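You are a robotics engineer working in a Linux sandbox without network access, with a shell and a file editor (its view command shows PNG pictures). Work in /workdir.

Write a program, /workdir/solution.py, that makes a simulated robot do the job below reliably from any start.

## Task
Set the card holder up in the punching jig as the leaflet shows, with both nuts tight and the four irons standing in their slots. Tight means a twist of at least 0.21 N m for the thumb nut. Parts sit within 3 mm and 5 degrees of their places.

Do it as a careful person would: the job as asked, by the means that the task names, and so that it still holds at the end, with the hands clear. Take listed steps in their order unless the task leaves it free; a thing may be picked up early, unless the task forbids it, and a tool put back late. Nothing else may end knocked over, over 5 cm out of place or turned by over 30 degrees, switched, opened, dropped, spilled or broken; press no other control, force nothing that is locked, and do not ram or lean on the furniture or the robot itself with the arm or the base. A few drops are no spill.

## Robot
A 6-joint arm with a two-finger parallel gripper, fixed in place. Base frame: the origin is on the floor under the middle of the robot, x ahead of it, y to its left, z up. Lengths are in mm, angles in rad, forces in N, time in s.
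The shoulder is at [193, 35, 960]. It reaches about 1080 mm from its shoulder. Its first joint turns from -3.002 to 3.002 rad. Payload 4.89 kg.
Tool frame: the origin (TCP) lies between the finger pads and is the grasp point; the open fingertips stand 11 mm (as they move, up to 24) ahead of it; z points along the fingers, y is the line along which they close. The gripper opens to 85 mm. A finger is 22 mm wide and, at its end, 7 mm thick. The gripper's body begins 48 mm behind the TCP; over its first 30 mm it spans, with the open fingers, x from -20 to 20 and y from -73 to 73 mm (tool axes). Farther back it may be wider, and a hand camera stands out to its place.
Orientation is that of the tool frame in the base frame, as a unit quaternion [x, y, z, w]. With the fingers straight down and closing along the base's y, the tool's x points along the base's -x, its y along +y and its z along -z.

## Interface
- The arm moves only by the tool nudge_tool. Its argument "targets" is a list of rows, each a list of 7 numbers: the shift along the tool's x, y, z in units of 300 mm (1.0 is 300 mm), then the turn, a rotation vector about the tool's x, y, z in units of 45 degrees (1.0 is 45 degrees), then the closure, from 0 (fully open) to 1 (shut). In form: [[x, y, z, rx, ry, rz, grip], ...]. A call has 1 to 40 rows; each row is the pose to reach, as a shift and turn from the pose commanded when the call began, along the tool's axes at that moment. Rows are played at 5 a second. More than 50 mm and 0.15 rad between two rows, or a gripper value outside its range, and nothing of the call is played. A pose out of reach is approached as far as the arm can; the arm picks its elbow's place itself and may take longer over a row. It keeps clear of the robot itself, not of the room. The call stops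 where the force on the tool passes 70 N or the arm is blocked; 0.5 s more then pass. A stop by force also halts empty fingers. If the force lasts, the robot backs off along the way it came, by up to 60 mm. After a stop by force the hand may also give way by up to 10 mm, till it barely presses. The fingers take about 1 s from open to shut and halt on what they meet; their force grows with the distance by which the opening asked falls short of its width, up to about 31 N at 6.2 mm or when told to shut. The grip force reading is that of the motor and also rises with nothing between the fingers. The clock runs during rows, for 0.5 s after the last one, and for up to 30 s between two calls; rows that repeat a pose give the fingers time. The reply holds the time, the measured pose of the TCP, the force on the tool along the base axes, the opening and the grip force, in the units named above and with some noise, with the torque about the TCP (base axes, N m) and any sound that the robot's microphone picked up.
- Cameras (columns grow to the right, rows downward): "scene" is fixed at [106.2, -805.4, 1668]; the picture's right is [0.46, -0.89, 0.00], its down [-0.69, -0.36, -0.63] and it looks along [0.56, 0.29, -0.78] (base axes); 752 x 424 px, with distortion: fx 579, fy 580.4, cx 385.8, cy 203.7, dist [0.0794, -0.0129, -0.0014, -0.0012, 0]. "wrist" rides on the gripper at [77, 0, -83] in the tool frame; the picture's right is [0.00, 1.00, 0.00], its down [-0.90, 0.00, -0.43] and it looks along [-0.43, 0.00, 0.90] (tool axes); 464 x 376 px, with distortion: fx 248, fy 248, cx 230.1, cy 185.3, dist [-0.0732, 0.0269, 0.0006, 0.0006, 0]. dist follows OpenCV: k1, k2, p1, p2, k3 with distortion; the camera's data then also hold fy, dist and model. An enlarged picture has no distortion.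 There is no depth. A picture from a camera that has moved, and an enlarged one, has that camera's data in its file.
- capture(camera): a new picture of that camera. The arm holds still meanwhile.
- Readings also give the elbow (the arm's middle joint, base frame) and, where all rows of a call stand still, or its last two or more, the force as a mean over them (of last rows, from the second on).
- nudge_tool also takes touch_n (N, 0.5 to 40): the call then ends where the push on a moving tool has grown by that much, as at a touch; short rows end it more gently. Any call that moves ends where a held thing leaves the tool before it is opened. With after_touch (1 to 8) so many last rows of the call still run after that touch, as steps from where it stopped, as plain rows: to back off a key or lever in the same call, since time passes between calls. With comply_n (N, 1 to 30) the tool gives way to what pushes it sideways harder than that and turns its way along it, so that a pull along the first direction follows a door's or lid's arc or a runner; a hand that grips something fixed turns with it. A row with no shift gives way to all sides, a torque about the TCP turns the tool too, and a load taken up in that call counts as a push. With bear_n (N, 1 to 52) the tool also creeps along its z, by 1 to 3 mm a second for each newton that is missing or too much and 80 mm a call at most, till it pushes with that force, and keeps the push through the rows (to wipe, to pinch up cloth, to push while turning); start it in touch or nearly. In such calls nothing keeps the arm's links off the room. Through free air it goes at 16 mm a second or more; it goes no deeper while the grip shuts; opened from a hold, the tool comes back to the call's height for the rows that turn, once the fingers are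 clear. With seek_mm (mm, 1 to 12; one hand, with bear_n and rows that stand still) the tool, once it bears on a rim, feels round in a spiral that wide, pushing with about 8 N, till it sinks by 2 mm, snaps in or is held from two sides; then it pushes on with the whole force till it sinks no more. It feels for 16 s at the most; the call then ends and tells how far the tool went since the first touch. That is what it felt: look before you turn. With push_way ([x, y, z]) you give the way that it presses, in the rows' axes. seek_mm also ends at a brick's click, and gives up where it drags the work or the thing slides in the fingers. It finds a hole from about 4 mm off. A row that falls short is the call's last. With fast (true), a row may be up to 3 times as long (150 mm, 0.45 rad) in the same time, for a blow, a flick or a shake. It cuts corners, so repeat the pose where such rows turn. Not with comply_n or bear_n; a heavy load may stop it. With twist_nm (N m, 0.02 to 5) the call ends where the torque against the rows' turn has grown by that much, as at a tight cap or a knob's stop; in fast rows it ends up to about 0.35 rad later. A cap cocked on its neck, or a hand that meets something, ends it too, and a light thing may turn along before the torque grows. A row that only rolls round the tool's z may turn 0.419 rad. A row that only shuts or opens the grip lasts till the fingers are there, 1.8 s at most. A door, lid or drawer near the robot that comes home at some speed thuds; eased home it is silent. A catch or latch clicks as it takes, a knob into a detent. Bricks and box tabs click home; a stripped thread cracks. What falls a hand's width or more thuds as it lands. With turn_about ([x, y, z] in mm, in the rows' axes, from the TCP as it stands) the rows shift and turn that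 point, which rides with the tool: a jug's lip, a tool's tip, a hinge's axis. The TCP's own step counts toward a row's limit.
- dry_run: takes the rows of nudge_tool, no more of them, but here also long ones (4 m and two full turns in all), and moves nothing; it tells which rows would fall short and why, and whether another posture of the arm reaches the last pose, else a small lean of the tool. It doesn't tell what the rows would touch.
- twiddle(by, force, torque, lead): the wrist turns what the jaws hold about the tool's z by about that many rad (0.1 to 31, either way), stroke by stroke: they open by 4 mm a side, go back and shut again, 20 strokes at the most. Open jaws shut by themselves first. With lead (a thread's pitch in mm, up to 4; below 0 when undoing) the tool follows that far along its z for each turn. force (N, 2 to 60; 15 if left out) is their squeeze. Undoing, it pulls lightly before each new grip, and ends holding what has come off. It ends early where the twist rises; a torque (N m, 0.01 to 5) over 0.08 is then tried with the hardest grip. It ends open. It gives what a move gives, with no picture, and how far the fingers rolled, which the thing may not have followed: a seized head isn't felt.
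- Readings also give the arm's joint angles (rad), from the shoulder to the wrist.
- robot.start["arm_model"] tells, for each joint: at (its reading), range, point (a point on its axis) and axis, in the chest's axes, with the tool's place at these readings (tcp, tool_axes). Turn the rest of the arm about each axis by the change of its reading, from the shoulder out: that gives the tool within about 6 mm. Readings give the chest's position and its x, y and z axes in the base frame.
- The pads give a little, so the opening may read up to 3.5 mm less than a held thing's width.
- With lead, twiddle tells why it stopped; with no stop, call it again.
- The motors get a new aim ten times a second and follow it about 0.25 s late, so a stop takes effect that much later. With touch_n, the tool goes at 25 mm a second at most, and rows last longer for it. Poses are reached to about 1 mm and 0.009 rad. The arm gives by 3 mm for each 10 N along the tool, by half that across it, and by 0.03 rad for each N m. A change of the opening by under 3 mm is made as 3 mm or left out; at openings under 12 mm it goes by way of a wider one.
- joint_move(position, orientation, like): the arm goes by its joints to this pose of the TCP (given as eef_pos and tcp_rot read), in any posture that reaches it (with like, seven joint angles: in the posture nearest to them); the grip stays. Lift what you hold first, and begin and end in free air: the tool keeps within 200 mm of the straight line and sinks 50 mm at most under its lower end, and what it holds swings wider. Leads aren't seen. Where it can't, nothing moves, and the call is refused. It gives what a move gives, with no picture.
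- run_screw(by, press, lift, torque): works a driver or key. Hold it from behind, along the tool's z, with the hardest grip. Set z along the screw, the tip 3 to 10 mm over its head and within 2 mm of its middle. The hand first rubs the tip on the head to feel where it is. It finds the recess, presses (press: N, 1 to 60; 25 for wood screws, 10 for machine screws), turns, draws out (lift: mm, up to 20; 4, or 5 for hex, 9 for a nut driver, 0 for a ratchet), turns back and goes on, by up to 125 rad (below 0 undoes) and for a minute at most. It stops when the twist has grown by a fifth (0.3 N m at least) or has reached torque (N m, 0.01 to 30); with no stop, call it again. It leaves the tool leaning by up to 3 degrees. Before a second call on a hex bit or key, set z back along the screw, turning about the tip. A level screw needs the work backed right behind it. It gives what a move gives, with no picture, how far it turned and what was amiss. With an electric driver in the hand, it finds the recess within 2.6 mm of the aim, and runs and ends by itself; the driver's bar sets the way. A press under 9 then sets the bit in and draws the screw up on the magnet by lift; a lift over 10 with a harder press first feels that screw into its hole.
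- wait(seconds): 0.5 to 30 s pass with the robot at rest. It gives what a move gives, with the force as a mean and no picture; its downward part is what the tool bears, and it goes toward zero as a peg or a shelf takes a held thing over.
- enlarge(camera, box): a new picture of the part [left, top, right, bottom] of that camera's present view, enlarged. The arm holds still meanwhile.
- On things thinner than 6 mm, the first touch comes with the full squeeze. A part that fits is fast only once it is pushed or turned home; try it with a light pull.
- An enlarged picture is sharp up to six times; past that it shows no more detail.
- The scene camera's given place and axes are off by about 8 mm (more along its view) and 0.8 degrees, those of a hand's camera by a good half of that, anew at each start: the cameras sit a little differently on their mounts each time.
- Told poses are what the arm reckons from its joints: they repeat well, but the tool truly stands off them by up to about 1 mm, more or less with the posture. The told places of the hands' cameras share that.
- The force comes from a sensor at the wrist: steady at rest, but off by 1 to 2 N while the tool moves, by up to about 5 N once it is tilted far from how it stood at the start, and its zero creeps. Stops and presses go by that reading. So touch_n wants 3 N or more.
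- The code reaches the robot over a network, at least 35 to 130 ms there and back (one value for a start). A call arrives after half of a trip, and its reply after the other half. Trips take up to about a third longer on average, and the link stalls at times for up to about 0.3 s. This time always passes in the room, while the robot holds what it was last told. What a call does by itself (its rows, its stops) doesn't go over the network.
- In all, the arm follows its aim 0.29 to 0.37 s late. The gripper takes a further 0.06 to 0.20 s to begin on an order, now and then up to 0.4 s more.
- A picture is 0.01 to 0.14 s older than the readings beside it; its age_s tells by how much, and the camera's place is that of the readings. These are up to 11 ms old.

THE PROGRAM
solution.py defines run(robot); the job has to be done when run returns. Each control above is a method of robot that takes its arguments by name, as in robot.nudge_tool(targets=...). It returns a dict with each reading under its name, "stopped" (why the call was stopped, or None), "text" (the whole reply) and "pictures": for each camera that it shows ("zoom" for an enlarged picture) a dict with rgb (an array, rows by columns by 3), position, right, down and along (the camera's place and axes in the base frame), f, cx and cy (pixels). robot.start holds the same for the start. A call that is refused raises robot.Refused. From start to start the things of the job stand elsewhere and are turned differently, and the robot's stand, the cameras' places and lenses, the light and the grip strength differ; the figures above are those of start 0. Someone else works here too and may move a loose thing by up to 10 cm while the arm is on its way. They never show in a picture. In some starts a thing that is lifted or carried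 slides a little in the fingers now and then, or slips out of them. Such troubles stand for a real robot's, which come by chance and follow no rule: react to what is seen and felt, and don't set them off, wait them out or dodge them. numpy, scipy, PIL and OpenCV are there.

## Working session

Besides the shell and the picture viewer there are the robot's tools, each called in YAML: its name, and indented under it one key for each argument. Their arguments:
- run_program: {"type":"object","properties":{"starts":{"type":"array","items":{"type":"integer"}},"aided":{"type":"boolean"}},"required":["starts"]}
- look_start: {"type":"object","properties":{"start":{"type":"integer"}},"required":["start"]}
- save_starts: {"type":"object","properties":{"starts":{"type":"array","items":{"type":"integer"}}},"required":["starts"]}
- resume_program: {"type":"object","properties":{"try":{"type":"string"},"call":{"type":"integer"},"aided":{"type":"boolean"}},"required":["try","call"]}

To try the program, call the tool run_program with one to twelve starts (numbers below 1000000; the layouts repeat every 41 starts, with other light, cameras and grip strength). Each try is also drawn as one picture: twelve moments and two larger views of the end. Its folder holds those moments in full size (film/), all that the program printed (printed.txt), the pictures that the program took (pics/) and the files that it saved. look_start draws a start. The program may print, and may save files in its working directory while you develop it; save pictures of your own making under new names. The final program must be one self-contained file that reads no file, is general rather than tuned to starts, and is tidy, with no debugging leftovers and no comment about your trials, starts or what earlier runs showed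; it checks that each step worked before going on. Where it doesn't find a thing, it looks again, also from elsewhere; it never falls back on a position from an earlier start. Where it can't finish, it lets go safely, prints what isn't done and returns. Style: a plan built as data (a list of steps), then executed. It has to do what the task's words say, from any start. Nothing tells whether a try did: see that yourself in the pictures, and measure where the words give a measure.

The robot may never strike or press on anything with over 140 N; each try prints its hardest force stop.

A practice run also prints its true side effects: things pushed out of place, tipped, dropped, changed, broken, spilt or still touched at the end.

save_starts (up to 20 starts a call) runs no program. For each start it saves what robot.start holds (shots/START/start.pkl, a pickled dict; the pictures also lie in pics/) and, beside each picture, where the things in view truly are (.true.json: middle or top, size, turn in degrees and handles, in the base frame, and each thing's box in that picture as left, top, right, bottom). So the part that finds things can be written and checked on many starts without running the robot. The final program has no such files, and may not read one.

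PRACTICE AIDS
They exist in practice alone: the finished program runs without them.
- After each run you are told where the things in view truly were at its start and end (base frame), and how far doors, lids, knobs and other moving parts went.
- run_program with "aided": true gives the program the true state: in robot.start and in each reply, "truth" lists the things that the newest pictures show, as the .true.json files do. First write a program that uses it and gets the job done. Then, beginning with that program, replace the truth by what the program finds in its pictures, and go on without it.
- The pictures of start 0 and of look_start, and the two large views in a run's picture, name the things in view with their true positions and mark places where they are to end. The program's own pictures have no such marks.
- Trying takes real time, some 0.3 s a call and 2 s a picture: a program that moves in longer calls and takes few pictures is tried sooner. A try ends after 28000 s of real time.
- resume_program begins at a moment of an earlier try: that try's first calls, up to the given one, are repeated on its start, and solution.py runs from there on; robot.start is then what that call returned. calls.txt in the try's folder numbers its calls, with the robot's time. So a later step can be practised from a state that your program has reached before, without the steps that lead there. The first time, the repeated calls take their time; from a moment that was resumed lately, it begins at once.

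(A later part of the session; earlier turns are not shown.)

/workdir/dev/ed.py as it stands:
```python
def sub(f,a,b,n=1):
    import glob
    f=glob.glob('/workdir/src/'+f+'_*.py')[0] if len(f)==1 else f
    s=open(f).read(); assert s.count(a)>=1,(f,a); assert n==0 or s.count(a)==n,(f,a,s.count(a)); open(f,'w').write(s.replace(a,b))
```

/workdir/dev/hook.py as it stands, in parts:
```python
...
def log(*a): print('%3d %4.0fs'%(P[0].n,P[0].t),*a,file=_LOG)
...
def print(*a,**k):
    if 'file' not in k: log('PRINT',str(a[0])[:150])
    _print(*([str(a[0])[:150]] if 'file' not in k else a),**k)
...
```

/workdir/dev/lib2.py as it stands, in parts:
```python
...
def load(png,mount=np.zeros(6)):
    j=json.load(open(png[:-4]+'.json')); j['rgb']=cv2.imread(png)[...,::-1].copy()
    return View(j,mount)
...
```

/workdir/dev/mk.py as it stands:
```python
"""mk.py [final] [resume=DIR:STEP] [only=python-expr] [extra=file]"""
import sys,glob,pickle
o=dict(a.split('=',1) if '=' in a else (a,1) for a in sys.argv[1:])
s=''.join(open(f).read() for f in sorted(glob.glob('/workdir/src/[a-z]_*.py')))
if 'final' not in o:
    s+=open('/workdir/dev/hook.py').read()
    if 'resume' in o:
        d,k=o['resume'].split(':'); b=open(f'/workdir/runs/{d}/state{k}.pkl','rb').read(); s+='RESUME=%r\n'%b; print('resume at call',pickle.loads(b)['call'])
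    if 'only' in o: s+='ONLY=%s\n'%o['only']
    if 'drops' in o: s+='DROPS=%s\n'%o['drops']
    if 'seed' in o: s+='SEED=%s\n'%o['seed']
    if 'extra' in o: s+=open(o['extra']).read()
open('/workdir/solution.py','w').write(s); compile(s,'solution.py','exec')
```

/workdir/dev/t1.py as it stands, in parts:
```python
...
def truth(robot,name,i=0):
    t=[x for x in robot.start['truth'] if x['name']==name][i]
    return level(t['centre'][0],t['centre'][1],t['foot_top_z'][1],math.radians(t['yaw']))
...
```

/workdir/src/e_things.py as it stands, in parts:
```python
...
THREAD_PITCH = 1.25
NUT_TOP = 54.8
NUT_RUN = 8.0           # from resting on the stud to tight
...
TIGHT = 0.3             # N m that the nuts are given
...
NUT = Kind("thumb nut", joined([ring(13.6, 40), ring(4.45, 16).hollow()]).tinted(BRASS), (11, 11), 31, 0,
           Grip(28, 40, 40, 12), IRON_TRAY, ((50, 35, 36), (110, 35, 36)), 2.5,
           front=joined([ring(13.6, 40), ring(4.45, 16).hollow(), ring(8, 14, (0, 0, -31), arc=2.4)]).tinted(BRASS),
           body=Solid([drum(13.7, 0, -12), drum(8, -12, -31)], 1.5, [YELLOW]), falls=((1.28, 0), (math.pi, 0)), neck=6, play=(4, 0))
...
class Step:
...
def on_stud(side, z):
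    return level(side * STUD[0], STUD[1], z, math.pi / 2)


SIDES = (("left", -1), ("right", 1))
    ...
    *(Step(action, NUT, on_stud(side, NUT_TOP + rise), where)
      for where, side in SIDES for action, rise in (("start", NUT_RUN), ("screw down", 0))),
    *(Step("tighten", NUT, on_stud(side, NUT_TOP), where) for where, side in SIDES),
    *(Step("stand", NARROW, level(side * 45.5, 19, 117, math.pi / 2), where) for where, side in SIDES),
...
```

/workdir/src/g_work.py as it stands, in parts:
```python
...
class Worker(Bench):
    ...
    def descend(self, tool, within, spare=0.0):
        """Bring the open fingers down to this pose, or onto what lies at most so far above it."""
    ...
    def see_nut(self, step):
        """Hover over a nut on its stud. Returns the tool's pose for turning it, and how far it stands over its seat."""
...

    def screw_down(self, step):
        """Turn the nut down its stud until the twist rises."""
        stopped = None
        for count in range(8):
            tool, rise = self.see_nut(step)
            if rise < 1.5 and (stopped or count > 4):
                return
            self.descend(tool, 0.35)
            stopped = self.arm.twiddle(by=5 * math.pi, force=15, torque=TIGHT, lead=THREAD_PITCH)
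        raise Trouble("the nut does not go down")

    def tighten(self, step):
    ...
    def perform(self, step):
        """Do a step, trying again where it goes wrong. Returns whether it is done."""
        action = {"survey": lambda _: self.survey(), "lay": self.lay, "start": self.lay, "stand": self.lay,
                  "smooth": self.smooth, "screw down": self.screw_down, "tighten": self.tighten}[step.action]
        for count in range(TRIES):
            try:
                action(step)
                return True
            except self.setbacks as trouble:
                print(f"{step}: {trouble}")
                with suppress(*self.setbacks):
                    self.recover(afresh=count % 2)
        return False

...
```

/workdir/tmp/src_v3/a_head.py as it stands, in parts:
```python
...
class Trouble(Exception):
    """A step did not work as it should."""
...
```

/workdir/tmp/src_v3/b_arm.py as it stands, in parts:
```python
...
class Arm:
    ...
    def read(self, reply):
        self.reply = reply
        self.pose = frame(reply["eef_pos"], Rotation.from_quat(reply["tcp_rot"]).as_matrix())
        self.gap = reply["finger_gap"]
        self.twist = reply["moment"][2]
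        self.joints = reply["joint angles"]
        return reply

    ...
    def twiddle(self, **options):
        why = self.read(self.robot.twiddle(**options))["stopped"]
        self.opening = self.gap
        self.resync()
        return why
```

```bash
cd /workdir && sed -n '222,260p' runs/039_start86/calls.txt | cut -c1-200; sed -n '/STEP 9 /,/STEP 14 /p' runs/039_start86/log.txt | cut -c1-150; cat > dev/y6.py <<'E'
import pickle,sys
f=open(f'/workdir/runs/{sys.argv[1]}/truth.pkl','rb'); L=[]
while True:
    try: L.append(pickle.load(f))
    except EOFError: break
for n,T in L:
    if int(sys.argv[2])<=n<=int(sys.argv[3]): print(n,[(t['name'][-6:],t['centre'],t['yaw'],t.get('tilt')) for t in T if any(w in t['name'] for w in sys.argv[4:])])
E
python3 dev/y6.py 039_start86 220 360 jig nut
```

```text
222 354.1 s enlarge
223 355.2 s nudge_tool
224 356.3 s nudge_tool
225 356.4 s enlarge
226 356.5 s enlarge
227 357.7 s nudge_tool
228 360.0 s nudge_tool
229 425.3 s twiddle
230 427.0 s nudge_tool
231 428.1 s nudge_tool
232 429.2 s nudge_tool
233 429.3 s enlarge
234 429.4 s enlarge
235 430.6 s nudge_tool
236 432.1 s nudge_tool
237 433.6 s nudge_tool
238 435.1 s nudge_tool
239 437.7 s nudge_tool
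240 503.6 s twiddle
241 505.3 s nudge_tool
242 506.4 s nudge_tool
243 507.5 s nudge_tool
244 507.6 s enlarge
245 507.7 s enlarge
246 508.9 s nudge_tool
247 510.4 s nudge_tool
248 513.1 s nudge_tool
249 574.5 s twiddle
250 576.2 s nudge_tool
251 579.0 s nudge_tool
252 580.1 s nudge_tool
253 580.2 s enlarge
254 582.1 s nudge_tool
255 583.2 s nudge_tool
256 583.2 s enlarge
257 583.5 s enlarge
258 587.4 s nudge_tool
259 588.5 s nudge_tool
260 588.5 s enlarge
222  354s STEP 9 screw down the left thumb nut (real 337s)
226  356s  nut rise 8.1 0.91 0.91 0.91
234  429s  nut rise 4.5 0.77 0.77 0.77
245  508s  nut rise 1.5 0.86 0.86 0.92
249  574s    STOP twiddle the grip shut on nothing [582.8, -364.5, 835.7]
249  574s    MOMENT [0.13, 0.04, 0.0] 0.0 24.4
253  580s  glance punching jig 0.54 [-21.3 4.1 40.1 y-12.5 t0.0]
257  583s  nut rise 0.1 0.73 0.74 0.70
257  583s STEP 10 start the right thumb nut (real 867s)
257  583s  grasp unease 3.8 lean 0.24 wrist 0.5
260  588s  glance iron tray 0.70 [-5.0 -0.1 0.0 y-0.1 t0.0]
262  590s  found [616.3 -772.7 786.7 y-90.9 t0.0] 0.81 T[-1.3 -0.3 -0.7] y-0 t0
270  606s  glance punching jig 0.60 [-1.5 -1.1 40.1 y-0.2 t0.0]
271  606s  held  steady[0.2 0.8 -0.3 y0.0 t2.1]0.66 slid[-0.0 0.8 -0.1 y0.0 t2.3]0.69 gap 28.0 T[-0.7  0.5 -0.1] y-0 t1
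275  612s  insert short -1.0 [ 0.5 -0.2] [0.6, -0.3, -2.1]
278  616s  placed [1.4 -0.8 0.1 y0.0 t0.0] 0.89 T[-0.4 -0.4 -1.2] y-1 t0
278  616s STEP 11 screw down the right thumb nut (real 994s)
282  619s  nut rise 6.8 0.70 0.70 0.70
291  692s  nut rise 4.0 0.65 0.73 0.75
299  765s  nut rise 1.6 0.93 0.89 0.92
304  798s    STOP twiddle the twist at the wrist rose to the torque asked for [665.7, -383.2, 832.2]
304  798s    MOMENT [-0.01, 0.13, 0.0] 42.4 0.1
308  803s  nut rise 1.2 0.83 0.83 0.86
308  803s STEP 12 tighten the left thumb nut (real 1775s)
312  806s  nut rise 0.5 0.80 0.82 0.82
318  816s    STOP nudge_tool stopped in row 3: the torque grew by the amount asked; the commanded p [563.8, -344.5, 830.7]
318  816s    MOMENT [0.05, 0.24, 0.12] 27.2 45.0
320  820s STEP 13 tighten the right thumb nut (real 1804s)
324  822s  nut rise 0.9 0.83 0.83 0.83
333  844s    MOMENT [0.03, 0.11, 0.11] 27.2 44.0
338  849s  nut rise 0.9 0.82 0.82 0.82
345  868s    MOMENT [-0.04, 0.23, 0.17] 27.2 45.2
350  874s  nut rise 0.6 0.78 0.81 0.81
355  888s    STOP nudge_tool stopped in row 18: the torque grew by the amount asked; the commanded  [665.9, -383.4, 831.4]
355  888s    MOMENT [0.01, 0.18, -0.18] 26.8 45.3
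357  891s STEP 14 stand the left narrow stitching iron (real 1985s)
222 [('ng jig', [640.0, -359.0, 775.0], -9.0, 0), ('mb nut', [584.0, -365.0, 810.0], -84.0, 0), ('mb nut', [615.0, -773.0, 770.0], -91.0, 0)]
225 [('ng jig', [640.0, -359.0, 775.0], -9.0, 0), ('mb nut', [584.0, -365.0, 810.0], -84.0, 0), ('mb nut', [615.0, -773.0, 770.0], -91.0, 0)]
226 [('ng jig', [640.0, -359.0, 775.0], -9.0, 0), ('mb nut', [584.0, -365.0, 810.0], -84.0, 0), ('mb nut', [615.0, -773.0, 770.0], -91.0, 0)]
233 [('ng jig', [640.0, -359.0, 775.0], -9.0, 0), ('mb nut', [584.0, -365.0, 807.0], 97.0, 0), ('mb nut', [615.0, -773.0, 770.0], -91.0, 0)]
234 [('ng jig', [640.0, -359.0, 775.0], -9.0, 0), ('mb nut', [584.0, -365.0, 807.0], 97.0, 0), ('mb nut', [615.0, -773.0, 770.0], -91.0, 0)]
244 [('ng jig', [640.0, -359.0, 775.0], -9.0, 0), ('mb nut', [584.0, -365.0, 804.0], -84.0, 0), ('mb nut', [615.0, -773.0, 770.0], -91.0, 0)]
245 [('ng jig', [640.0, -359.0, 775.0], -9.0, 0), ('mb nut', [584.0, -365.0, 804.0], -84.0, 0), ('mb nut', [615.0, -773.0, 770.0], -91.0, 0)]
253 [('ng jig', [619.0, -351.0, 775.0], -20.0, 0), ('mb nut', [563.0, -345.0, 802.0], 58.0, 1), ('mb nut', [615.0, -773.0, 770.0], -91.0, 0)]
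256 [('ng jig', [619.0, -351.0, 775.0], -20.0, 0), ('mb nut', [563.0, -345.0, 802.0], 58.0, 1), ('mb nut', [615.0, -773.0, 770.0], -91.0, 0)]
257 [('ng jig', [619.0, -351.0, 775.0], -20.0, 0), ('mb nut', [563.0, -345.0, 802.0], 58.0, 1), ('mb nut', [615.0, -773.0, 770.0], -91.0, 0)]
260 [('ng jig', [619.0, -351.0, 775.0], -20.0, 0), ('mb nut', [563.0, -345.0, 802.0], 58.0, 1), ('mb nut', [615.0, -773.0, 770.0], -91.0, 0)]
262 [('ng jig', [619.0, -351.0, 775.0], -20.0, 0), ('mb nut', [563.0, -345.0, 802.0], 58.0, 1), ('mb nut', [615.0, -773.0, 770.0], -91.0, 0)]
270 [('ng jig', [619.0, -351.0, 775.0], -20.0, 0), ('mb nut', [563.0, -345.0, 802.0], 58.0, 1), ('mb nut', [667.0, -384.0, 829.0], -111.0, 1)]
271 [('ng jig', [619.0, -351.0, 775.0], -20.0, 0), ('mb nut', [563.0, -345.0, 802.0], 58.0, 1), ('mb nut', [667.0, -384.0, 829.0], -111.0, 1)]
278 [('ng jig', [619.0, -351.0, 775.0], -21.0, 0), ('mb nut', [563.0, -345.0, 802.0], 57.0, 1), ('mb nut', [665.0, -384.0, 810.0], -112.0, 0)]
281 [('ng jig', [619.0, -351.0, 775.0], -21.0, 0), ('mb nut', [563.0, -345.0, 802.0], 57.0, 1), ('mb nut', [665.0, -384.0, 810.0], -112.0, 0)]
282 [('ng jig', [619.0, -351.0, 775.0], -21.0, 0), ('mb nut', [563.0, -345.0, 802.0], 57.0, 1), ('mb nut', [665.0, -384.0, 810.0], -112.0, 0)]
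290 [('ng jig', [619.0, -351.0, 775.0], -21.0, 0), ('mb nut', [563.0, -345.0, 802.0], 58.0, 1), ('mb nut', [665.0, -384.0, 807.0], 68.0, 0)]
291 [('ng jig', [619.0, -351.0, 775.0], -21.0, 0), ('mb nut', [563.0, -345.0, 802.0], 58.0, 1), ('mb nut', [665.0, -384.0, 807.0], 68.0, 0)]
298 [('ng jig', [619.0, -351.0, 775.0], -21.0, 0), ('mb nut', [563.0, -345.0, 803.0], 102.0, 1), ('mb nut', [665.0, -384.0, 804.0], -122.0, 0)]
299 [('ng jig', [619.0, -351.0, 775.0], -21.0, 0), ('mb nut', [563.0, -345.0, 803.0], 102.0, 1), ('mb nut', [665.0, -384.0, 804.0], -122.0, 0)]
307 [('ng jig', [619.0, -351.0, 775.0], -21.0, 0), ('mb nut', [563.0, -345.0, 803.0], 148.0, 0), ('mb nut', [665.0, -384.0, 803.0], -18.0, 0)]
308 [('ng jig', [619.0, -351.0, 775.0], -21.0, 0), ('mb nut', [563.0, -345.0, 803.0], 148.0, 0), ('mb nut', [665.0, -384.0, 803.0], -18.0, 0)]
311 [('ng jig', [619.0, -351.0, 775.0], -21.0, 0), ('mb nut', [563.0, -345.0, 803.0], 148.0, 0), ('mb nut', [665.0, -384.0, 803.0], -18.0, 0)]
312 [('ng jig', [619.0, -351.0, 775.0], -21.0, 0), ('mb nut', [563.0, -345.0, 803.0], 148.0, 0), ('mb nut', [665.0, -384.0, 803.0], -18.0, 0)]
323 [('ng jig', [619.0, -351.0, 775.0], -21.0, 0), ('mb nut', [563.0, -345.0, 803.0], 164.0, 0), ('mb nut', [665.0, -384.0, 803.0], 27.0, 0)]
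324 [('ng jig', [619.0, -351.0, 775.0], -21.0, 0), ('mb nut', [563.0, -345.0, 803.0], 165.0, 0), ('mb nut', [665.0, -384.0, 803.0], 27.0, 0)]
337 [('ng jig', [619.0, -351.0, 775.0], -21.0, 0), ('mb nut', [563.0, -345.0, 803.0], -167.0, 0), ('mb nut', [665.0, -384.0, 803.0], -8.0, 0)]
338 [('ng jig', [619.0, -351.0, 775.0], -21.0, 0), ('mb nut', [563.0, -345.0, 803.0], -167.0, 0), ('mb nut', [665.0, -384.0, 803.0], -8.0, 0)]
349 [('ng jig', [619.0, -351.0, 775.0], -21.0, 0), ('mb nut', [563.0, -345.0, 803.0], -167.0, 0), ('mb nut', [665.0, -384.0, 803.0], -41.0, 0)]
350 [('ng jig', [619.0, -351.0, 775.0], -21.0, 0), ('mb nut', [563.0, -345.0, 803.0], -167.0, 0), ('mb nut', [665.0, -384.0, 803.0], -41.0, 0)]
```

```bash
cd /workdir && cat > dev/y7.py <<'E'
import pickle,sys,glob,re,numpy as np
for run in sorted(sum([glob.glob(f'/workdir/runs/{r}_start*') for r in sys.argv[1:]],[])):
    f=open(f'{run}/truth.pkl','rb'); L=[]
    while True:
        try: L.append(pickle.load(f))
        except EOFError: break
    ev=[]
    for l in open(run+'/log.txt'):
        m=re.match(r' *(\d+) .*STEP (\d+)',l)
        if m and 9<=int(m.group(2))<=14: ev.append((int(m.group(1))+.1,'\n   S'+m.group(2)))
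        m=re.match(r' *(\d+) .*STOP twiddle (.{14})',l)
        if m: ev.append((int(m.group(1)),'<'+m.group(2)[4:]+'>'))
        m=re.match(r' *(\d+) .*MOMENT \[.*, (\S+)\] 2',l)
        if m: ev.append((int(m.group(1)),'M'+m.group(2)))
        m=re.match(r' *(\d+) .*STOP nudge_tool stopped in row (\d+): the torque',l)
        if m: ev.append((int(m.group(1))-.1,'!r'+m.group(2)))
    first=None;prev=None;n9=min(n for n,e in ev)
    for n,T in L:
        nuts=[t for t in T if t['name']=='thumb nut' and 800<t['centre'][2]<812]
        if not nuts or n<n9: continue
        if first is None: first=np.array(nuts[0]['centre'][:2])
        nuts.sort(key=lambda t:np.linalg.norm(first-t['centre'][:2]))
        s='('+' '.join('%s%d/%d'%('LR'[int(np.linalg.norm(first-t['centre'][:2])>60)],t['yaw'],t['centre'][2]-800) for t in nuts)+')'
        if s!=prev: ev.append((n,s))
        prev=s
    print(run[-12:],*[e for n,e in sorted(ev)])
E
python3 dev/y7.py 039
```

```text
/039_start83 
   S9 (L-15/10) (L165/7) (L-15/4) <twist at t> (L-50/3) 
   S10 (L-50/3 R-15/10) 
   S11 (L-50/3 R164/7) (L-50/3 R-15/4) <twist at t> (L-48/3 R-27/3) 
   S12 !r4 M-0.11 
   S13 (L-48/3 R-26/3) !r13 M0.02 
   S14 (L-48/3 R-27/3)
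/039_start86 
   S9 (L-84/10) (L97/7) (L-84/4) <grip shut > (L58/2) 
   S10 (L57/2 R-112/10) 
   S11 (L58/2 R68/7) (L102/3 R-122/4) <twist at t> (L148/3 R-18/3) 
   S12 !r3 M0.12 
   S13 (L164/3 R27/3) (L165/3 R27/3) M0.11 (L-167/3 R-8/3) M0.17 (L-167/3 R-41/3) !r18 M-0.18 
   S14 (L-167/3 R-54/3) (L-166/3 R-53/3)
/039_start87 
   S9 (L-113/10) (L68/7) (L-113/4) <twist at t> (L-145/3) 
   S10 (L-145/3 R-83/10) 
   S11 (L-145/3 R98/7) (L-145/3 R-83/4) <twist at t> (L-142/3 R-104/3) 
   S12 !r3 M-0.1 
   S13 !r21 M-0.12 
   S14 (L-142/3 R-105/3)
/039_start90 
   S9 (L85/10) (L-95/7) (L84/4) <twist at t> (L55/3) 
   S10 (L55/3 R85/10) 
   S11 (L55/3 R-95/7) (L55/3 R85/4) <twist at t> (L60/3 R73/3) 
   S12 !r26 M0.03 
   S13 (L59/3 R73/3) !r13 M-0.04 
   S14
/039_start93 
   S9 (L-89/10) (L91/7) (L-89/4) <twist at t> (L-120/3) 
   S10 (L-120/3 R-74/10) 
   S11 (L-120/3 R106/7) (L-120/3 R-73/4) <twist at t> (L-114/3 R-87/3) 
   S12 !r4 M-0.14 
   S13 !r3 M-0.02 
   S14
/039_start94 
   S9 (L-6/10) (L173/7) (L-7/4) <twist at t> (L-37/3) 
   S10 (L-37/3 R-6/10) 
   S11 (L-37/3 R174/7) (L-37/3 R-6/4) <twist at t> (L-29/3 R-20/3) 
   S12 !r3 M-0.11 
   S13 !r15 M-0.12 
   S14
/039_start95 
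   S9 (L-15/10) (L165/7) (L-15/4) <twist at t> (L-47/3) 
   S10 (L-46/3 R-14/10) 
   S11 (L-46/3 R165/7) (L-46/3 R-15/4) <twist at t> (L-43/3 R-25/3) 
   S12 M0.32 
   S13 !r12 M-0.11 
   S14
/039_start96 
   S9 (L-94/10) (L86/7) (L-94/4) <twist at t> (L-127/3) 
   S10 (L-127/3 R-108/10) 
   S11 (L-127/3 R72/7) (L-126/3 R-107/4) <twist at t> (L-119/3 R-123/3) 
   S12 !r3 M-0.12 
   S13 !r3 M-0.13 
   S14
```

```bash
cd /workdir && cat > solution.py <<'E'
import math
def run(robot):
    def truth(tag):
        rep=robot.enlarge(camera="wrist",box=[0,0,464,376])
        print(tag,[(t['name'][-6:],t['centre'],t['yaw'],t.get('tilt')) for t in rep['truth'] if any(w in t['name'] for w in('jig','nut','plate')) and t['centre'][2]>772])
    rep=robot.twiddle(by=5*math.pi,force=15,torque=0.08,lead=1.25)
    print(rep['time'],rep['text'][:330].replace('\n',' | '),rep['moment'],rep['wrist_force'])
    truth('after')
E
```

```text
(no output)
```

resume_program:
  try: "039_start86"
  call: 248
  aided: true

```text
start 86: the program ran to its end; ended at 555 s after 2 calls; force stops 0; side effects: none; picture: runs/040_start86/film.png
truly, at the start (base frame, mm): punching jig middle [640.0, -359.0, 775.0], turned -8.0 degrees; punching pad middle [629.0, 50.0, 760.0], turned -85.0 degrees; tan back panel middle [635.0, -75.0, 764.0], turned -89.0 degrees; brown pocket panel middle [642.0, -200.0, 764.0], turned -84.0 degrees; clear guide plate middle [614.0, -593.0, 779.0], turned -91.0 degrees; fibre washer middle [540.0, -546.0, 765.0], turned -91.0 degrees; fibre washer middle [539.0, -596.0, 765.0], turned -91.0 degrees; narrow stitching iron middle [532.0, -736.0, 807.0], turned -91.0 degrees; narrow stitching iron middle [534.0, -646.0, 807.0], turned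 -91.0 degrees; wide stitching iron middle [531.0, -781.0, 807.0], turned -91.0 degrees; wide stitching iron middle [533.0, -691.0, 807.0], turned -91.0 degrees; thumb nut middle [616.0, -713.0, 770.0], turned -91.0 degrees; thumb nut middle [615.0, -773.0, 770.0], turned -91.0 degrees; leather tray middle [635.0, -75.0, 756.0], turned -87.0 degrees; double-sided tape roll middle [891.0, 106.0, 758.0], turned -90.0 degrees; lining cloth middle [952.0, -6.0, 756.0], its own corners [[790.0, 176.0, 750.0], [761.0, 20.0, 750.0], [1022.0, -188.0, 751.0], [1117.0, 15.0, 756.0]], 100% lying open
truly, at the end (base frame, mm): punching jig middle [627.0, -358.0, 775.0], turned -14.0 degrees; punching pad middle [627.0, -359.0, 769.0], turned -15.0 degrees; tan back panel middle [628.0, -358.0, 775.0], turned -14.0 degrees; brown pocket panel middle [624.0, -373.0, 778.0], turned -14.0 degrees; clear guide plate middle [627.0, -358.0, 798.0], turned -14.0 degrees; fibre washer middle [571.0, -359.0, 785.0], turned -135.0 degrees; fibre washer middle [677.0, -384.0, 788.0], turned -104.0 degrees; narrow stitching iron middle [532.0, -736.0, 807.0], turned -91.0 degrees; narrow stitching iron middle [534.0, -646.0, 807.0], turned -91.0 degrees; wide stitching iron middle [531.0, -781.0, 807.0], turned -91.0 degrees; wide stitching iron middle [533.0, -691.0, 807.0], turned -91.0 degrees; thumb nut middle [571.0, -358.0, 802.0], turned 65.0 degrees; thumb nut middle [615.0, -773.0, 770.0], turned -91.0 degrees; leather tray middle [635.0, -75.0, 756.0], turned -87.0 degrees; iron tray middle [582.0, -662.0, 765.0], turned -91.0 degrees; pencil middle [974.0, -438.0, 754.0], turned -176.0 degrees
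554.6 time: 554.6 | eef_pos: [572.3, -360.0, 833.5] | tcp_rot: [0.771, 0.637, 0.011, 0.005] | wrist_force: [1.0, 0.2, 0.0] | mean force: [0.0, 0.39, -0.39] | moment: [-0.01, 0.13, 0.01] | finger_gap: 41.6 | finger_force: 0.0 | joint angles: [-0.836, 0.518, 0.0, 1.761, 2.288, 1.55, 0.925] | elbow: [206.2, -151.0, 1329.0] | chest position: [0.0, -0.0, 960. [-0.01, 0.13, 0.01] [1.0, 0.2, 0.0]
after [('ng jig', [627.0, -358.0, 775.0], -14.0, 0), (' plate', [627.0, -359.0, 798.0], -14.0, 1), ('mb nut', [571.0, -358.0, 802.0], 64.0, 1)]
```

```bash
cd /workdir && cat > solution.py <<'E'
import math
def run(robot):
    def truth():
        rep=robot.enlarge(camera="wrist",box=[0,0,464,376])
        return ' '.join('%s%s y%d t%s'%(t['name'][-3:],[int(c) for c in t['centre']],t['yaw'],t.get('tilt')) for t in rep['truth'] if any(w in t['name'] for w in('jig','nut','washer')) and t['centre'][2]>772)
    for by in (4.7,.8,.8,.8,.8,.8,.8,.8,.8,.8):
        rep=robot.twiddle(by=by,force=15,torque=0.08,lead=1.25)
        print(rep['time'],rep['stopped'],rep['eef_pos'],truth())
        if rep['stopped']: break
    print(rep['text'][330:].replace('\n',' | '))
E
```

```text
(no output)
```

resume_program:
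  try: "039_start86"
  call: 248
  aided: true

```text
start 86: the program ran to its end; ended at 596 s after 10 calls; force stops 0; side effects: none; picture: runs/041_start86/film.png
truly, at the start (base frame, mm): punching jig middle [640.0, -359.0, 775.0], turned -8.0 degrees; punching pad middle [629.0, 50.0, 760.0], turned -85.0 degrees; tan back panel middle [635.0, -75.0, 764.0], turned -89.0 degrees; brown pocket panel middle [642.0, -200.0, 764.0], turned -84.0 degrees; clear guide plate middle [614.0, -593.0, 779.0], turned -91.0 degrees; fibre washer middle [540.0, -546.0, 765.0], turned -91.0 degrees; fibre washer middle [539.0, -596.0, 765.0], turned -91.0 degrees; narrow stitching iron middle [532.0, -736.0, 807.0], turned -91.0 degrees; narrow stitching iron middle [534.0, -646.0, 807.0], turned -91.0 degrees; wide stitching iron middle [531.0, -781.0, 807.0], turned -91.0 degrees; wide stitching iron middle [533.0, -691.0, 807.0], turned -91.0 degrees; thumb nut middle [616.0, -713.0, 770.0], turned -91.0 degrees; thumb nut middle [615.0, -773.0, 770.0], turned -91.0 degrees; leather tray middle [635.0, -75.0, 756.0], turned -87.0 degrees; double-sided tape roll middle [891.0, 106.0, 758.0], turned -90.0 degrees; lining cloth middle [952.0, -6.0, 756.0], its own corners [[790.0, 176.0, 750.0], [761.0, 20.0, 750.0], [1022.0, -188.0, 751.0], [1117.0, 15.0, 756.0]], 100% lying open
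truly, at the end (base frame, mm): punching jig middle [625.0, -362.0, 775.0], turned -12.0 degrees; punching pad middle [625.0, -362.0, 769.0], turned -13.0 degrees; tan back panel middle [626.0, -361.0, 775.0], turned -12.0 degrees; brown pocket panel middle [622.0, -376.0, 777.0], turned -12.0 degrees; clear guide plate middle [625.0, -362.0, 798.0], turned -12.0 degrees; fibre washer middle [568.0, -364.0, 785.0], turned -132.0 degrees; fibre washer middle [675.0, -387.0, 787.0], turned -102.0 degrees; narrow stitching iron middle [532.0, -736.0, 807.0], turned -91.0 degrees; narrow stitching iron middle [534.0, -646.0, 807.0], turned -91.0 degrees; wide stitching iron middle [531.0, -781.0, 807.0], turned -91.0 degrees; wide stitching iron middle [533.0, -691.0, 807.0], turned -91.0 degrees; thumb nut middle [568.0, -364.0, 802.0], turned 69.0 degrees; thumb nut middle [615.0, -773.0, 770.0], turned -91.0 degrees; leather tray middle [635.0, -75.0, 756.0], turned -87.0 degrees; iron tray middle [582.0, -662.0, 765.0], turned -91.0 degrees; pencil middle [974.0, -438.0, 754.0], turned -176.0 degrees
533.4 None [583.9, -364.0, 832.0] jig[640, -359, 775] y-9 t0 her[584, -365, 786] y-129 t0 her[692, -381, 786] y-90 t0 nut[584, -365, 803] y7 t0
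547.3 None [584.1, -365.2, 832.0] jig[640, -359, 775] y-9 t0 her[584, -365, 786] y-129 t0 her[692, -381, 786] y-90 t0 nut[584, -365, 803] y-39 t0
561.3 None [584.2, -364.3, 832.1] jig[640, -359, 775] y-9 t0 her[584, -365, 785] y-128 t0 her[692, -380, 786] y-90 t0 nut[584, -365, 803] y-85 t0
575.6 None [584.3, -364.2, 832.1] jig[640, -359, 775] y-9 t0 her[584, -365, 785] y-129 t1 her[691, -381, 788] y-93 t1 nut[584, -365, 803] y160 t0
595.7 the twist at the wrist rose to the torque asked for [576.5, -357.5, 837.2] jig[625, -362, 775] y-12 t0 her[568, -364, 785] y-132 t1 her[675, -387, 787] y-102 t1 nut[568, -364, 802] y69 t1
0.0] | chest axes: [[1.0, 0.0, 0.0], [0.0, 1.0, 0.0], [0.0, 0.0, 1.0]] | fingers rolled: 0.017 | strokes: 2 | stopped: the twist at the wrist rose to the torque asked for
```

```bash
cd /workdir && python3 - <<'E'
exec(open('dev/ed.py').read())
sub('g','''    def screw_down(self, step):
        """Turn the nut down its stud until the twist rises."""
        stopped = None
        for count in range(8):
            tool, rise = self.see_nut(step)
            if rise < 1.5 and (stopped or count > 4):
                return
            self.descend(tool, 0.35)
            stopped = self.arm.twiddle(by=5 * math.pi, force=15, torque=TIGHT, lead=THREAD_PITCH)
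        raise Trouble("the nut does not go down")
''','''    def spin(self, tool, depth):
        """Turn a nut so far down its stud. Returns why it stopped sooner, or None."""
        self.descend(tool, 0.35)
        return self.arm.twiddle(by=2 * math.pi * min(2.5, depth / THREAD_PITCH), force=15, torque=TIGHT, lead=THREAD_PITCH)

    def run_down(self, step):
        """Turn the nut down until it is about to bear. One that bears before the other is on may rock the plate."""
        for _ in range(8):
            tool, rise = self.see_nut(step)
            if rise < 1.3:
                return
            self.spin(tool, rise)
        raise Trouble("the nut does not go down")

    def screw_home(self, step):
        """Turn the nut on until the twist rises."""
        stopped = None
        for count in range(6):
            tool, rise = self.see_nut(step)
            if rise < 1.5 and (stopped or count > 2):
                return
            stopped = self.spin(tool, 3)
        raise Trouble("the nut does not go home")
''')
sub('g','''"smooth": self.smooth, "screw down": self.screw_down,''','''"smooth": self.smooth, "run down": self.run_down, "screw home": self.screw_home,''')
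sub('e','''(("start", NUT_RUN), ("screw down", 0))),
    *(Step("tighten", NUT, on_stud(side, NUT_TOP), where) for where, side in SIDES),''','''(("start", NUT_RUN), ("run down", 1))),
    *(Step(action, NUT, on_stud(side, NUT_TOP), where) for action in ("screw home", "tighten") for where, side in SIDES),''')
E
sed -i 's/9<=int(m.group(2))<=14/9<=int(m.group(2))<=16/' dev/y7.py
grep -h "nut rise" runs/03[69]_*/log.txt | awk '{printf "%s ",$5}'; python3 dev/mk.py resume=039_start86:9 only='list(range(16))'
```

```text
7.2 4.0 0.7 -0.3 6.3 3.0 0.3 -0.3 -0.5 -0.4 7.8 4.7 1.3 -0.2 6.9 3.8 0.7 -0.1 -0.1 -0.0 7.4 4.6 1.1 0.2 7.3 4.1 1.4 0.2 -0.1 0.2 8.1 4.8 1.5 -0.1 7.0 3.8 0.6 0.0 0.4 -0.1 7.9 5.0 1.5 0.3 7.1 4.4 1.2 0.2 0.3 0.1 7.3 4.3 1.2 -0.2 7.0 4.4 1.4 0.5 -0.0 0.7 7.6 4.6 1.3 0.2 7.1 4.2 0.9 0.4 -0.1 0.6 7.4 4.2 1.1 -0.1 6.6 3.8 0.7 0.1 0.1 0.3 7.0 3.6 0.5 -0.6 6.4 3.2 0.3 -0.5 -0.7 -0.6 8.1 4.5 1.5 0.1 6.8 4.0 1.6 1.2 0.5 0.9 0.9 0.6 7.8 4.6 1.0 -0.6 6.3 3.4 0.2 -0.3 -0.1 -0.2 7.4 4.2 1.0 -0.2 7.3 4.0 1.0 0.1 -0.1 0.1 8.5 5.5 2.0 0.3 7.4 4.2 1.2 0.5 0.8 0.6 7.7 4.7 1.3 -0.1 7.5 4.2 1.3 0.4 0.1 0.3 7.4 4.4 1.3 -0.0 6.6 3.6 0.6 -0.2 0.2 0.0 7.2 4.0 0.9 -0.3 5.2 2.5 -0.7 -1.0 0.2 -1.1 resume at call 222
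```

resume_program:
  try: "039_start86"
  call: 248
  aided: true

```text
start 86: the program ran to its end; ended at 940 s after 148 calls; force stops 0; side effects: none; picture: runs/042_start86/film.png
truly, at the start (base frame, mm): punching jig middle [640.0, -359.0, 775.0], turned -8.0 degrees; punching pad middle [629.0, 50.0, 760.0], turned -85.0 degrees; tan back panel middle [635.0, -75.0, 764.0], turned -89.0 degrees; brown pocket panel middle [642.0, -200.0, 764.0], turned -84.0 degrees; clear guide plate middle [614.0, -593.0, 779.0], turned -91.0 degrees; fibre washer middle [540.0, -546.0, 765.0], turned -91.0 degrees; fibre washer middle [539.0, -596.0, 765.0], turned -91.0 degrees; narrow stitching iron middle [532.0, -736.0, 807.0], turned -91.0 degrees; narrow stitching iron middle [534.0, -646.0, 807.0], turned -91.0 degrees; wide stitching iron middle [531.0, -781.0, 807.0], turned -91.0 degrees; wide stitching iron middle [533.0, -691.0, 807.0], turned -91.0 degrees; thumb nut middle [616.0, -713.0, 770.0], turned -91.0 degrees; thumb nut middle [615.0, -773.0, 770.0], turned -91.0 degrees; leather tray middle [635.0, -75.0, 756.0], turned -87.0 degrees; double-sided tape roll middle [891.0, 106.0, 758.0], turned -90.0 degrees; lining cloth middle [952.0, -6.0, 756.0], its own corners [[790.0, 176.0, 750.0], [761.0, 20.0, 750.0], [1022.0, -188.0, 751.0], [1117.0, 15.0, 756.0]], 100% lying open
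truly, at the end (base frame, mm): punching jig middle [632.0, -359.0, 775.0], turned -11.0 degrees; punching pad middle [632.0, -359.0, 769.0], turned -10.0 degrees; tan back panel middle [633.0, -359.0, 775.0], turned -11.0 degrees; brown pocket panel middle [629.0, -374.0, 777.0], turned -11.0 degrees; clear guide plate middle [632.0, -359.0, 798.0], turned -11.0 degrees; fibre washer middle [576.0, -363.0, 785.0], turned -131.0 degrees; fibre washer middle [683.0, -382.0, 786.0], turned -91.0 degrees; narrow stitching iron middle [532.0, -736.0, 807.0], turned -91.0 degrees; narrow stitching iron middle [534.0, -646.0, 807.0], turned -91.0 degrees; wide stitching iron middle [531.0, -781.0, 807.0], turned -91.0 degrees; wide stitching iron middle [533.0, -691.0, 807.0], turned -91.0 degrees; thumb nut middle [576.0, -363.0, 803.0], turned -158.0 degrees; thumb nut middle [683.0, -383.0, 803.0], turned -62.0 degrees; tape backing scrap middle [938.0, -451.0, 750.0], its own corners [[922.0, -449.0, 750.0], [923.0, -458.0, 750.0], [952.0, -453.0, 750.0], [950.0, -446.0, 750.0]], 100% lying open; pencil middle [974.0, -438.0, 754.0], turned -176.0 degrees; iron tray middle [582.0, -662.0, 765.0], turned -91.0 degrees
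```

```bash
cd /workdir && cut -c1-140 runs/042_start86/log.txt | grep -v "glance iron\|held\|found"; python3 dev/y7.py 042; python3 dev/y6.py 042_start86 0 999 jig washer | awk '{$1="";print}' | uniq
```

```text
222    0s STEP 9 run down the left thumb nut (real 1s)
226  516s  nut rise 0.3 0.88 0.88 0.88
226  516s STEP 10 start the right thumb nut (real 3s)
226  516s  grasp unease 3.7 lean 0.24 wrist 0.5
251  556s  insert short 2.7 [ 0.1 -1.6] [1.8, -1.6, 0.2]
263  571s  insert short 2.8 [-0.2 -0. ] [0.6, -0.5, 0.0]
274  585s  insert short -2.2 [ 0.1 -0.3] [2.3, 0.0, -0.2]
277  588s  placed [1.8 -0.3 0.3 y-0.0 t0.0] 0.93 T[-0.8 -0.2 -1.2] y0 t0
277  588s STEP 11 run down the right thumb nut (real 74s)
281  591s  nut rise 6.6 0.80 0.80 0.80
292  669s  nut rise 3.6 0.76 0.83 0.78
305  751s  nut rise 0.4 0.74 0.69 0.72
305  751s STEP 12 screw home the left thumb nut (real 350s)
309  754s  nut rise 1.2 0.76 0.76 0.76
312  809s    STOP twiddle the twist at the wrist rose to the torque asked for [579.0, -368.4, 833.4]
312  809s    MOMENT [0.0, 0.09, 0.0] 41.6 0.0
316  814s  glance punching jig 0.80 [-8.3 -1.1 40.1 y-1.8 t0.0]
320  816s  nut rise 0.7 0.89 0.89 0.89
320  816s STEP 13 screw home the right thumb nut (real 532s)
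324  820s  nut rise 1.8 0.83 0.86 0.86
330  845s    STOP twiddle the twist at the wrist rose to the torque asked for [683.2, -382.5, 832.2]
330  845s    MOMENT [0.0, 0.15, 0.01] 42.0 0.0
334  850s  nut rise 1.7 0.86 0.86 0.84
340  894s    STOP twiddle the twist at the wrist rose to the torque asked for [683.7, -382.6, 832.8]
340  894s    MOMENT [0.16, 0.15, -0.01] 42.4 0.0
344  899s  nut rise 1.4 0.87 0.90 0.90
344  899s STEP 14 tighten the left thumb nut (real 792s)
348  903s  nut rise 1.2 0.88 0.88 0.85
353  914s    STOP nudge_tool stopped in row 12: the torque grew by the amount asked; the commanded  [577.1, -361.3, 831.7]
353  914s    MOMENT [0.01, 0.05, -0.02] 27.2 45.2
355  917s STEP 15 tighten the right thumb nut (real 819s)
359  920s  nut rise 1.5 0.85 0.82 0.82
367  934s    STOP nudge_tool stopped in row 7: the torque grew by the amount asked; the commanded p [684.2, -381.4, 832.4]
367  934s    MOMENT [-0.11, -0.05, -0.15] 27.2 44.7
370  940s END real 845s
/042_start86 
   S9 (L-84/4) 
   S10 (L-84/4 R-98/10) 
   S11 (L-84/4 R82/7) (L-84/4 R-98/4) 
   S12 <twist at t> (L70/3 R46/3) 
   S13 <twist at t> (L94/3 R18/3) (L94/3 R17/3) <twist at t> (L-158/3 R-62/3) 
   S14 !r12 M-0.02 
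   S15 !r7 M-0.15
 [('ng jig', [640.0, -359.0, 775.0], -9.0, 0), ('washer', [584.0, -365.0, 786.0], -129.0, 0), ('washer', [692.0, -381.0, 786.0], -90.0, 0)]
 [('ng jig', [640.0, -359.0, 775.0], -8.0, 0), ('washer', [584.0, -365.0, 786.0], -128.0, 0), ('washer', [692.0, -381.0, 786.0], -90.0, 0)]
 [('ng jig', [632.0, -359.0, 775.0], -10.0, 0), ('washer', [576.0, -363.0, 785.0], -131.0, 0), ('washer', [683.0, -381.0, 786.0], -92.0, 0)]
 [('ng jig', [632.0, -359.0, 775.0], -10.0, 0), ('washer', [576.0, -363.0, 785.0], -131.0, 0), ('washer', [683.0, -382.0, 786.0], -92.0, 0)]
 [('ng jig', [632.0, -359.0, 775.0], -11.0, 0), ('washer', [576.0, -363.0, 785.0], -131.0, 0), ('washer', [683.0, -382.0, 786.0], -92.0, 0)]
 [('ng jig', [632.0, -359.0, 775.0], -11.0, 0), ('washer', [576.0, -363.0, 785.0], -132.0, 0), ('washer', [683.0, -382.0, 786.0], -91.0, 0)]
 [('ng jig', [632.0, -359.0, 775.0], -11.0, 0), ('washer', [576.0, -363.0, 785.0], -131.0, 0), ('washer', [683.0, -382.0, 786.0], -92.0, 0)]
```

```bash
cd /workdir && cat > solution.py <<'E'
import math
def run(robot):
    def truth():
        rep=robot.enlarge(camera="wrist",box=[0,0,464,376])
        return ' '.join('%s%s y%d t%s'%(t['name'][-3:],[int(c) for c in t['centre']],t['yaw'],t.get('tilt')) for t in rep['truth'] if any(w in t['name'] for w in('jig','nut','washer')) and t['centre'][2]>772)
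    def go(a,g,n=4,dz=0): return robot.nudge_tool(targets=[[0,0,dz/300*min(k,n)/n,0,0,a/(math.pi/4)*min(k,n)/n,g] for k in range(1,n+3)])
    rep=robot.twiddle(by=5.5,force=15,torque=0.08,lead=1.25); print(truth())
    op=1-40/85
    for s in range(6):
        z=go(0,op)['moment'][2]; go(0,1); out=[]; n=0
        for k in range(5):
            rep=go(.2,1,dz=.04); n+=1; m=rep['moment'][2]-z; out.append('%.2f(%.0f,%.0f,%.0f)'%(m,*rep['wrist_force']))
            if abs(m)>.3: break
        go(0,op); print(*out,'|',truth()); go(-.2*n,op,n=8)
        if abs(m)>.3 and n<3: break
E
```

```text
(no output)
```

resume_program:
  try: "039_start86"
  call: 248
  aided: true

```text
start 86: the program ran to its end; ended at 594 s after 28 calls; force stops 0; side effects: none; picture: runs/043_start86/film.png
truly, at the start (base frame, mm): punching jig middle [640.0, -359.0, 775.0], turned -8.0 degrees; punching pad middle [629.0, 50.0, 760.0], turned -85.0 degrees; tan back panel middle [635.0, -75.0, 764.0], turned -89.0 degrees; brown pocket panel middle [642.0, -200.0, 764.0], turned -84.0 degrees; clear guide plate middle [614.0, -593.0, 779.0], turned -91.0 degrees; fibre washer middle [540.0, -546.0, 765.0], turned -91.0 degrees; fibre washer middle [539.0, -596.0, 765.0], turned -91.0 degrees; narrow stitching iron middle [532.0, -736.0, 807.0], turned -91.0 degrees; narrow stitching iron middle [534.0, -646.0, 807.0], turned -91.0 degrees; wide stitching iron middle [531.0, -781.0, 807.0], turned -91.0 degrees; wide stitching iron middle [533.0, -691.0, 807.0], turned -91.0 degrees; thumb nut middle [616.0, -713.0, 770.0], turned -91.0 degrees; thumb nut middle [615.0, -773.0, 770.0], turned -91.0 degrees; leather tray middle [635.0, -75.0, 756.0], turned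 -87.0 degrees; double-sided tape roll middle [891.0, 106.0, 758.0], turned -90.0 degrees; lining cloth middle [952.0, -6.0, 756.0], its own corners [[790.0, 176.0, 750.0], [761.0, 20.0, 750.0], [1022.0, -188.0, 751.0], [1117.0, 15.0, 756.0]], 100% lying open
truly, at the end (base frame, mm): punching jig middle [640.0, -359.0, 775.0], turned -9.0 degrees; punching pad middle [639.0, -359.0, 769.0], turned -8.0 degrees; tan back panel middle [641.0, -359.0, 775.0], turned -9.0 degrees; brown pocket panel middle [638.0, -374.0, 777.0], turned -9.0 degrees; clear guide plate middle [640.0, -359.0, 798.0], turned -9.0 degrees; fibre washer middle [584.0, -365.0, 785.0], turned -129.0 degrees; fibre washer middle [692.0, -382.0, 787.0], turned -98.0 degrees; narrow stitching iron middle [532.0, -736.0, 807.0], turned -91.0 degrees; narrow stitching iron middle [534.0, -646.0, 807.0], turned -91.0 degrees; wide stitching iron middle [531.0, -781.0, 807.0], turned -91.0 degrees; wide stitching iron middle [533.0, -691.0, 807.0], turned -91.0 degrees; thumb nut middle [584.0, -365.0, 803.0], turned -136.0 degrees; thumb nut middle [615.0, -773.0, 770.0], turned -91.0 degrees; leather tray middle [635.0, -75.0, 756.0], turned -87.0 degrees; iron tray middle [582.0, -662.0, 765.0], turned -91.0 degrees; pencil middle [974.0, -438.0, 754.0], turned -176.0 degrees
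jig[640, -359, 775] y-9 t0 her[584, -365, 786] y-129 t0 her[692, -381, 786] y-90 t0 nut[584, -365, 803] y-39 t0
0.02(1,0,-0) 0.02(1,-0,-0) 0.03(4,1,-0) 0.03(4,1,-0) 0.04(3,0,0) | jig[640, -359, 775] y-9 t0 her[584, -365, 785] y-128 t0 her[692, -380, 786] y-96 t0 nut[584, -365, 803] y-96 t0
0.02(1,-0,-1) 0.00(4,1,0) 0.14(4,-1,-0) 0.29(4,1,-1) 0.21(6,-1,-0) | jig[640, -359, 775] y-9 t0 her[584, -365, 785] y-129 t1 her[692, -382, 787] y-98 t1 nut[584, -365, 803] y-134 t0
0.34(1,-0,-1) | jig[640, -359, 775] y-9 t0 her[584, -365, 785] y-129 t1 her[692, -382, 787] y-98 t1 nut[584, -365, 803] y-136 t0
```

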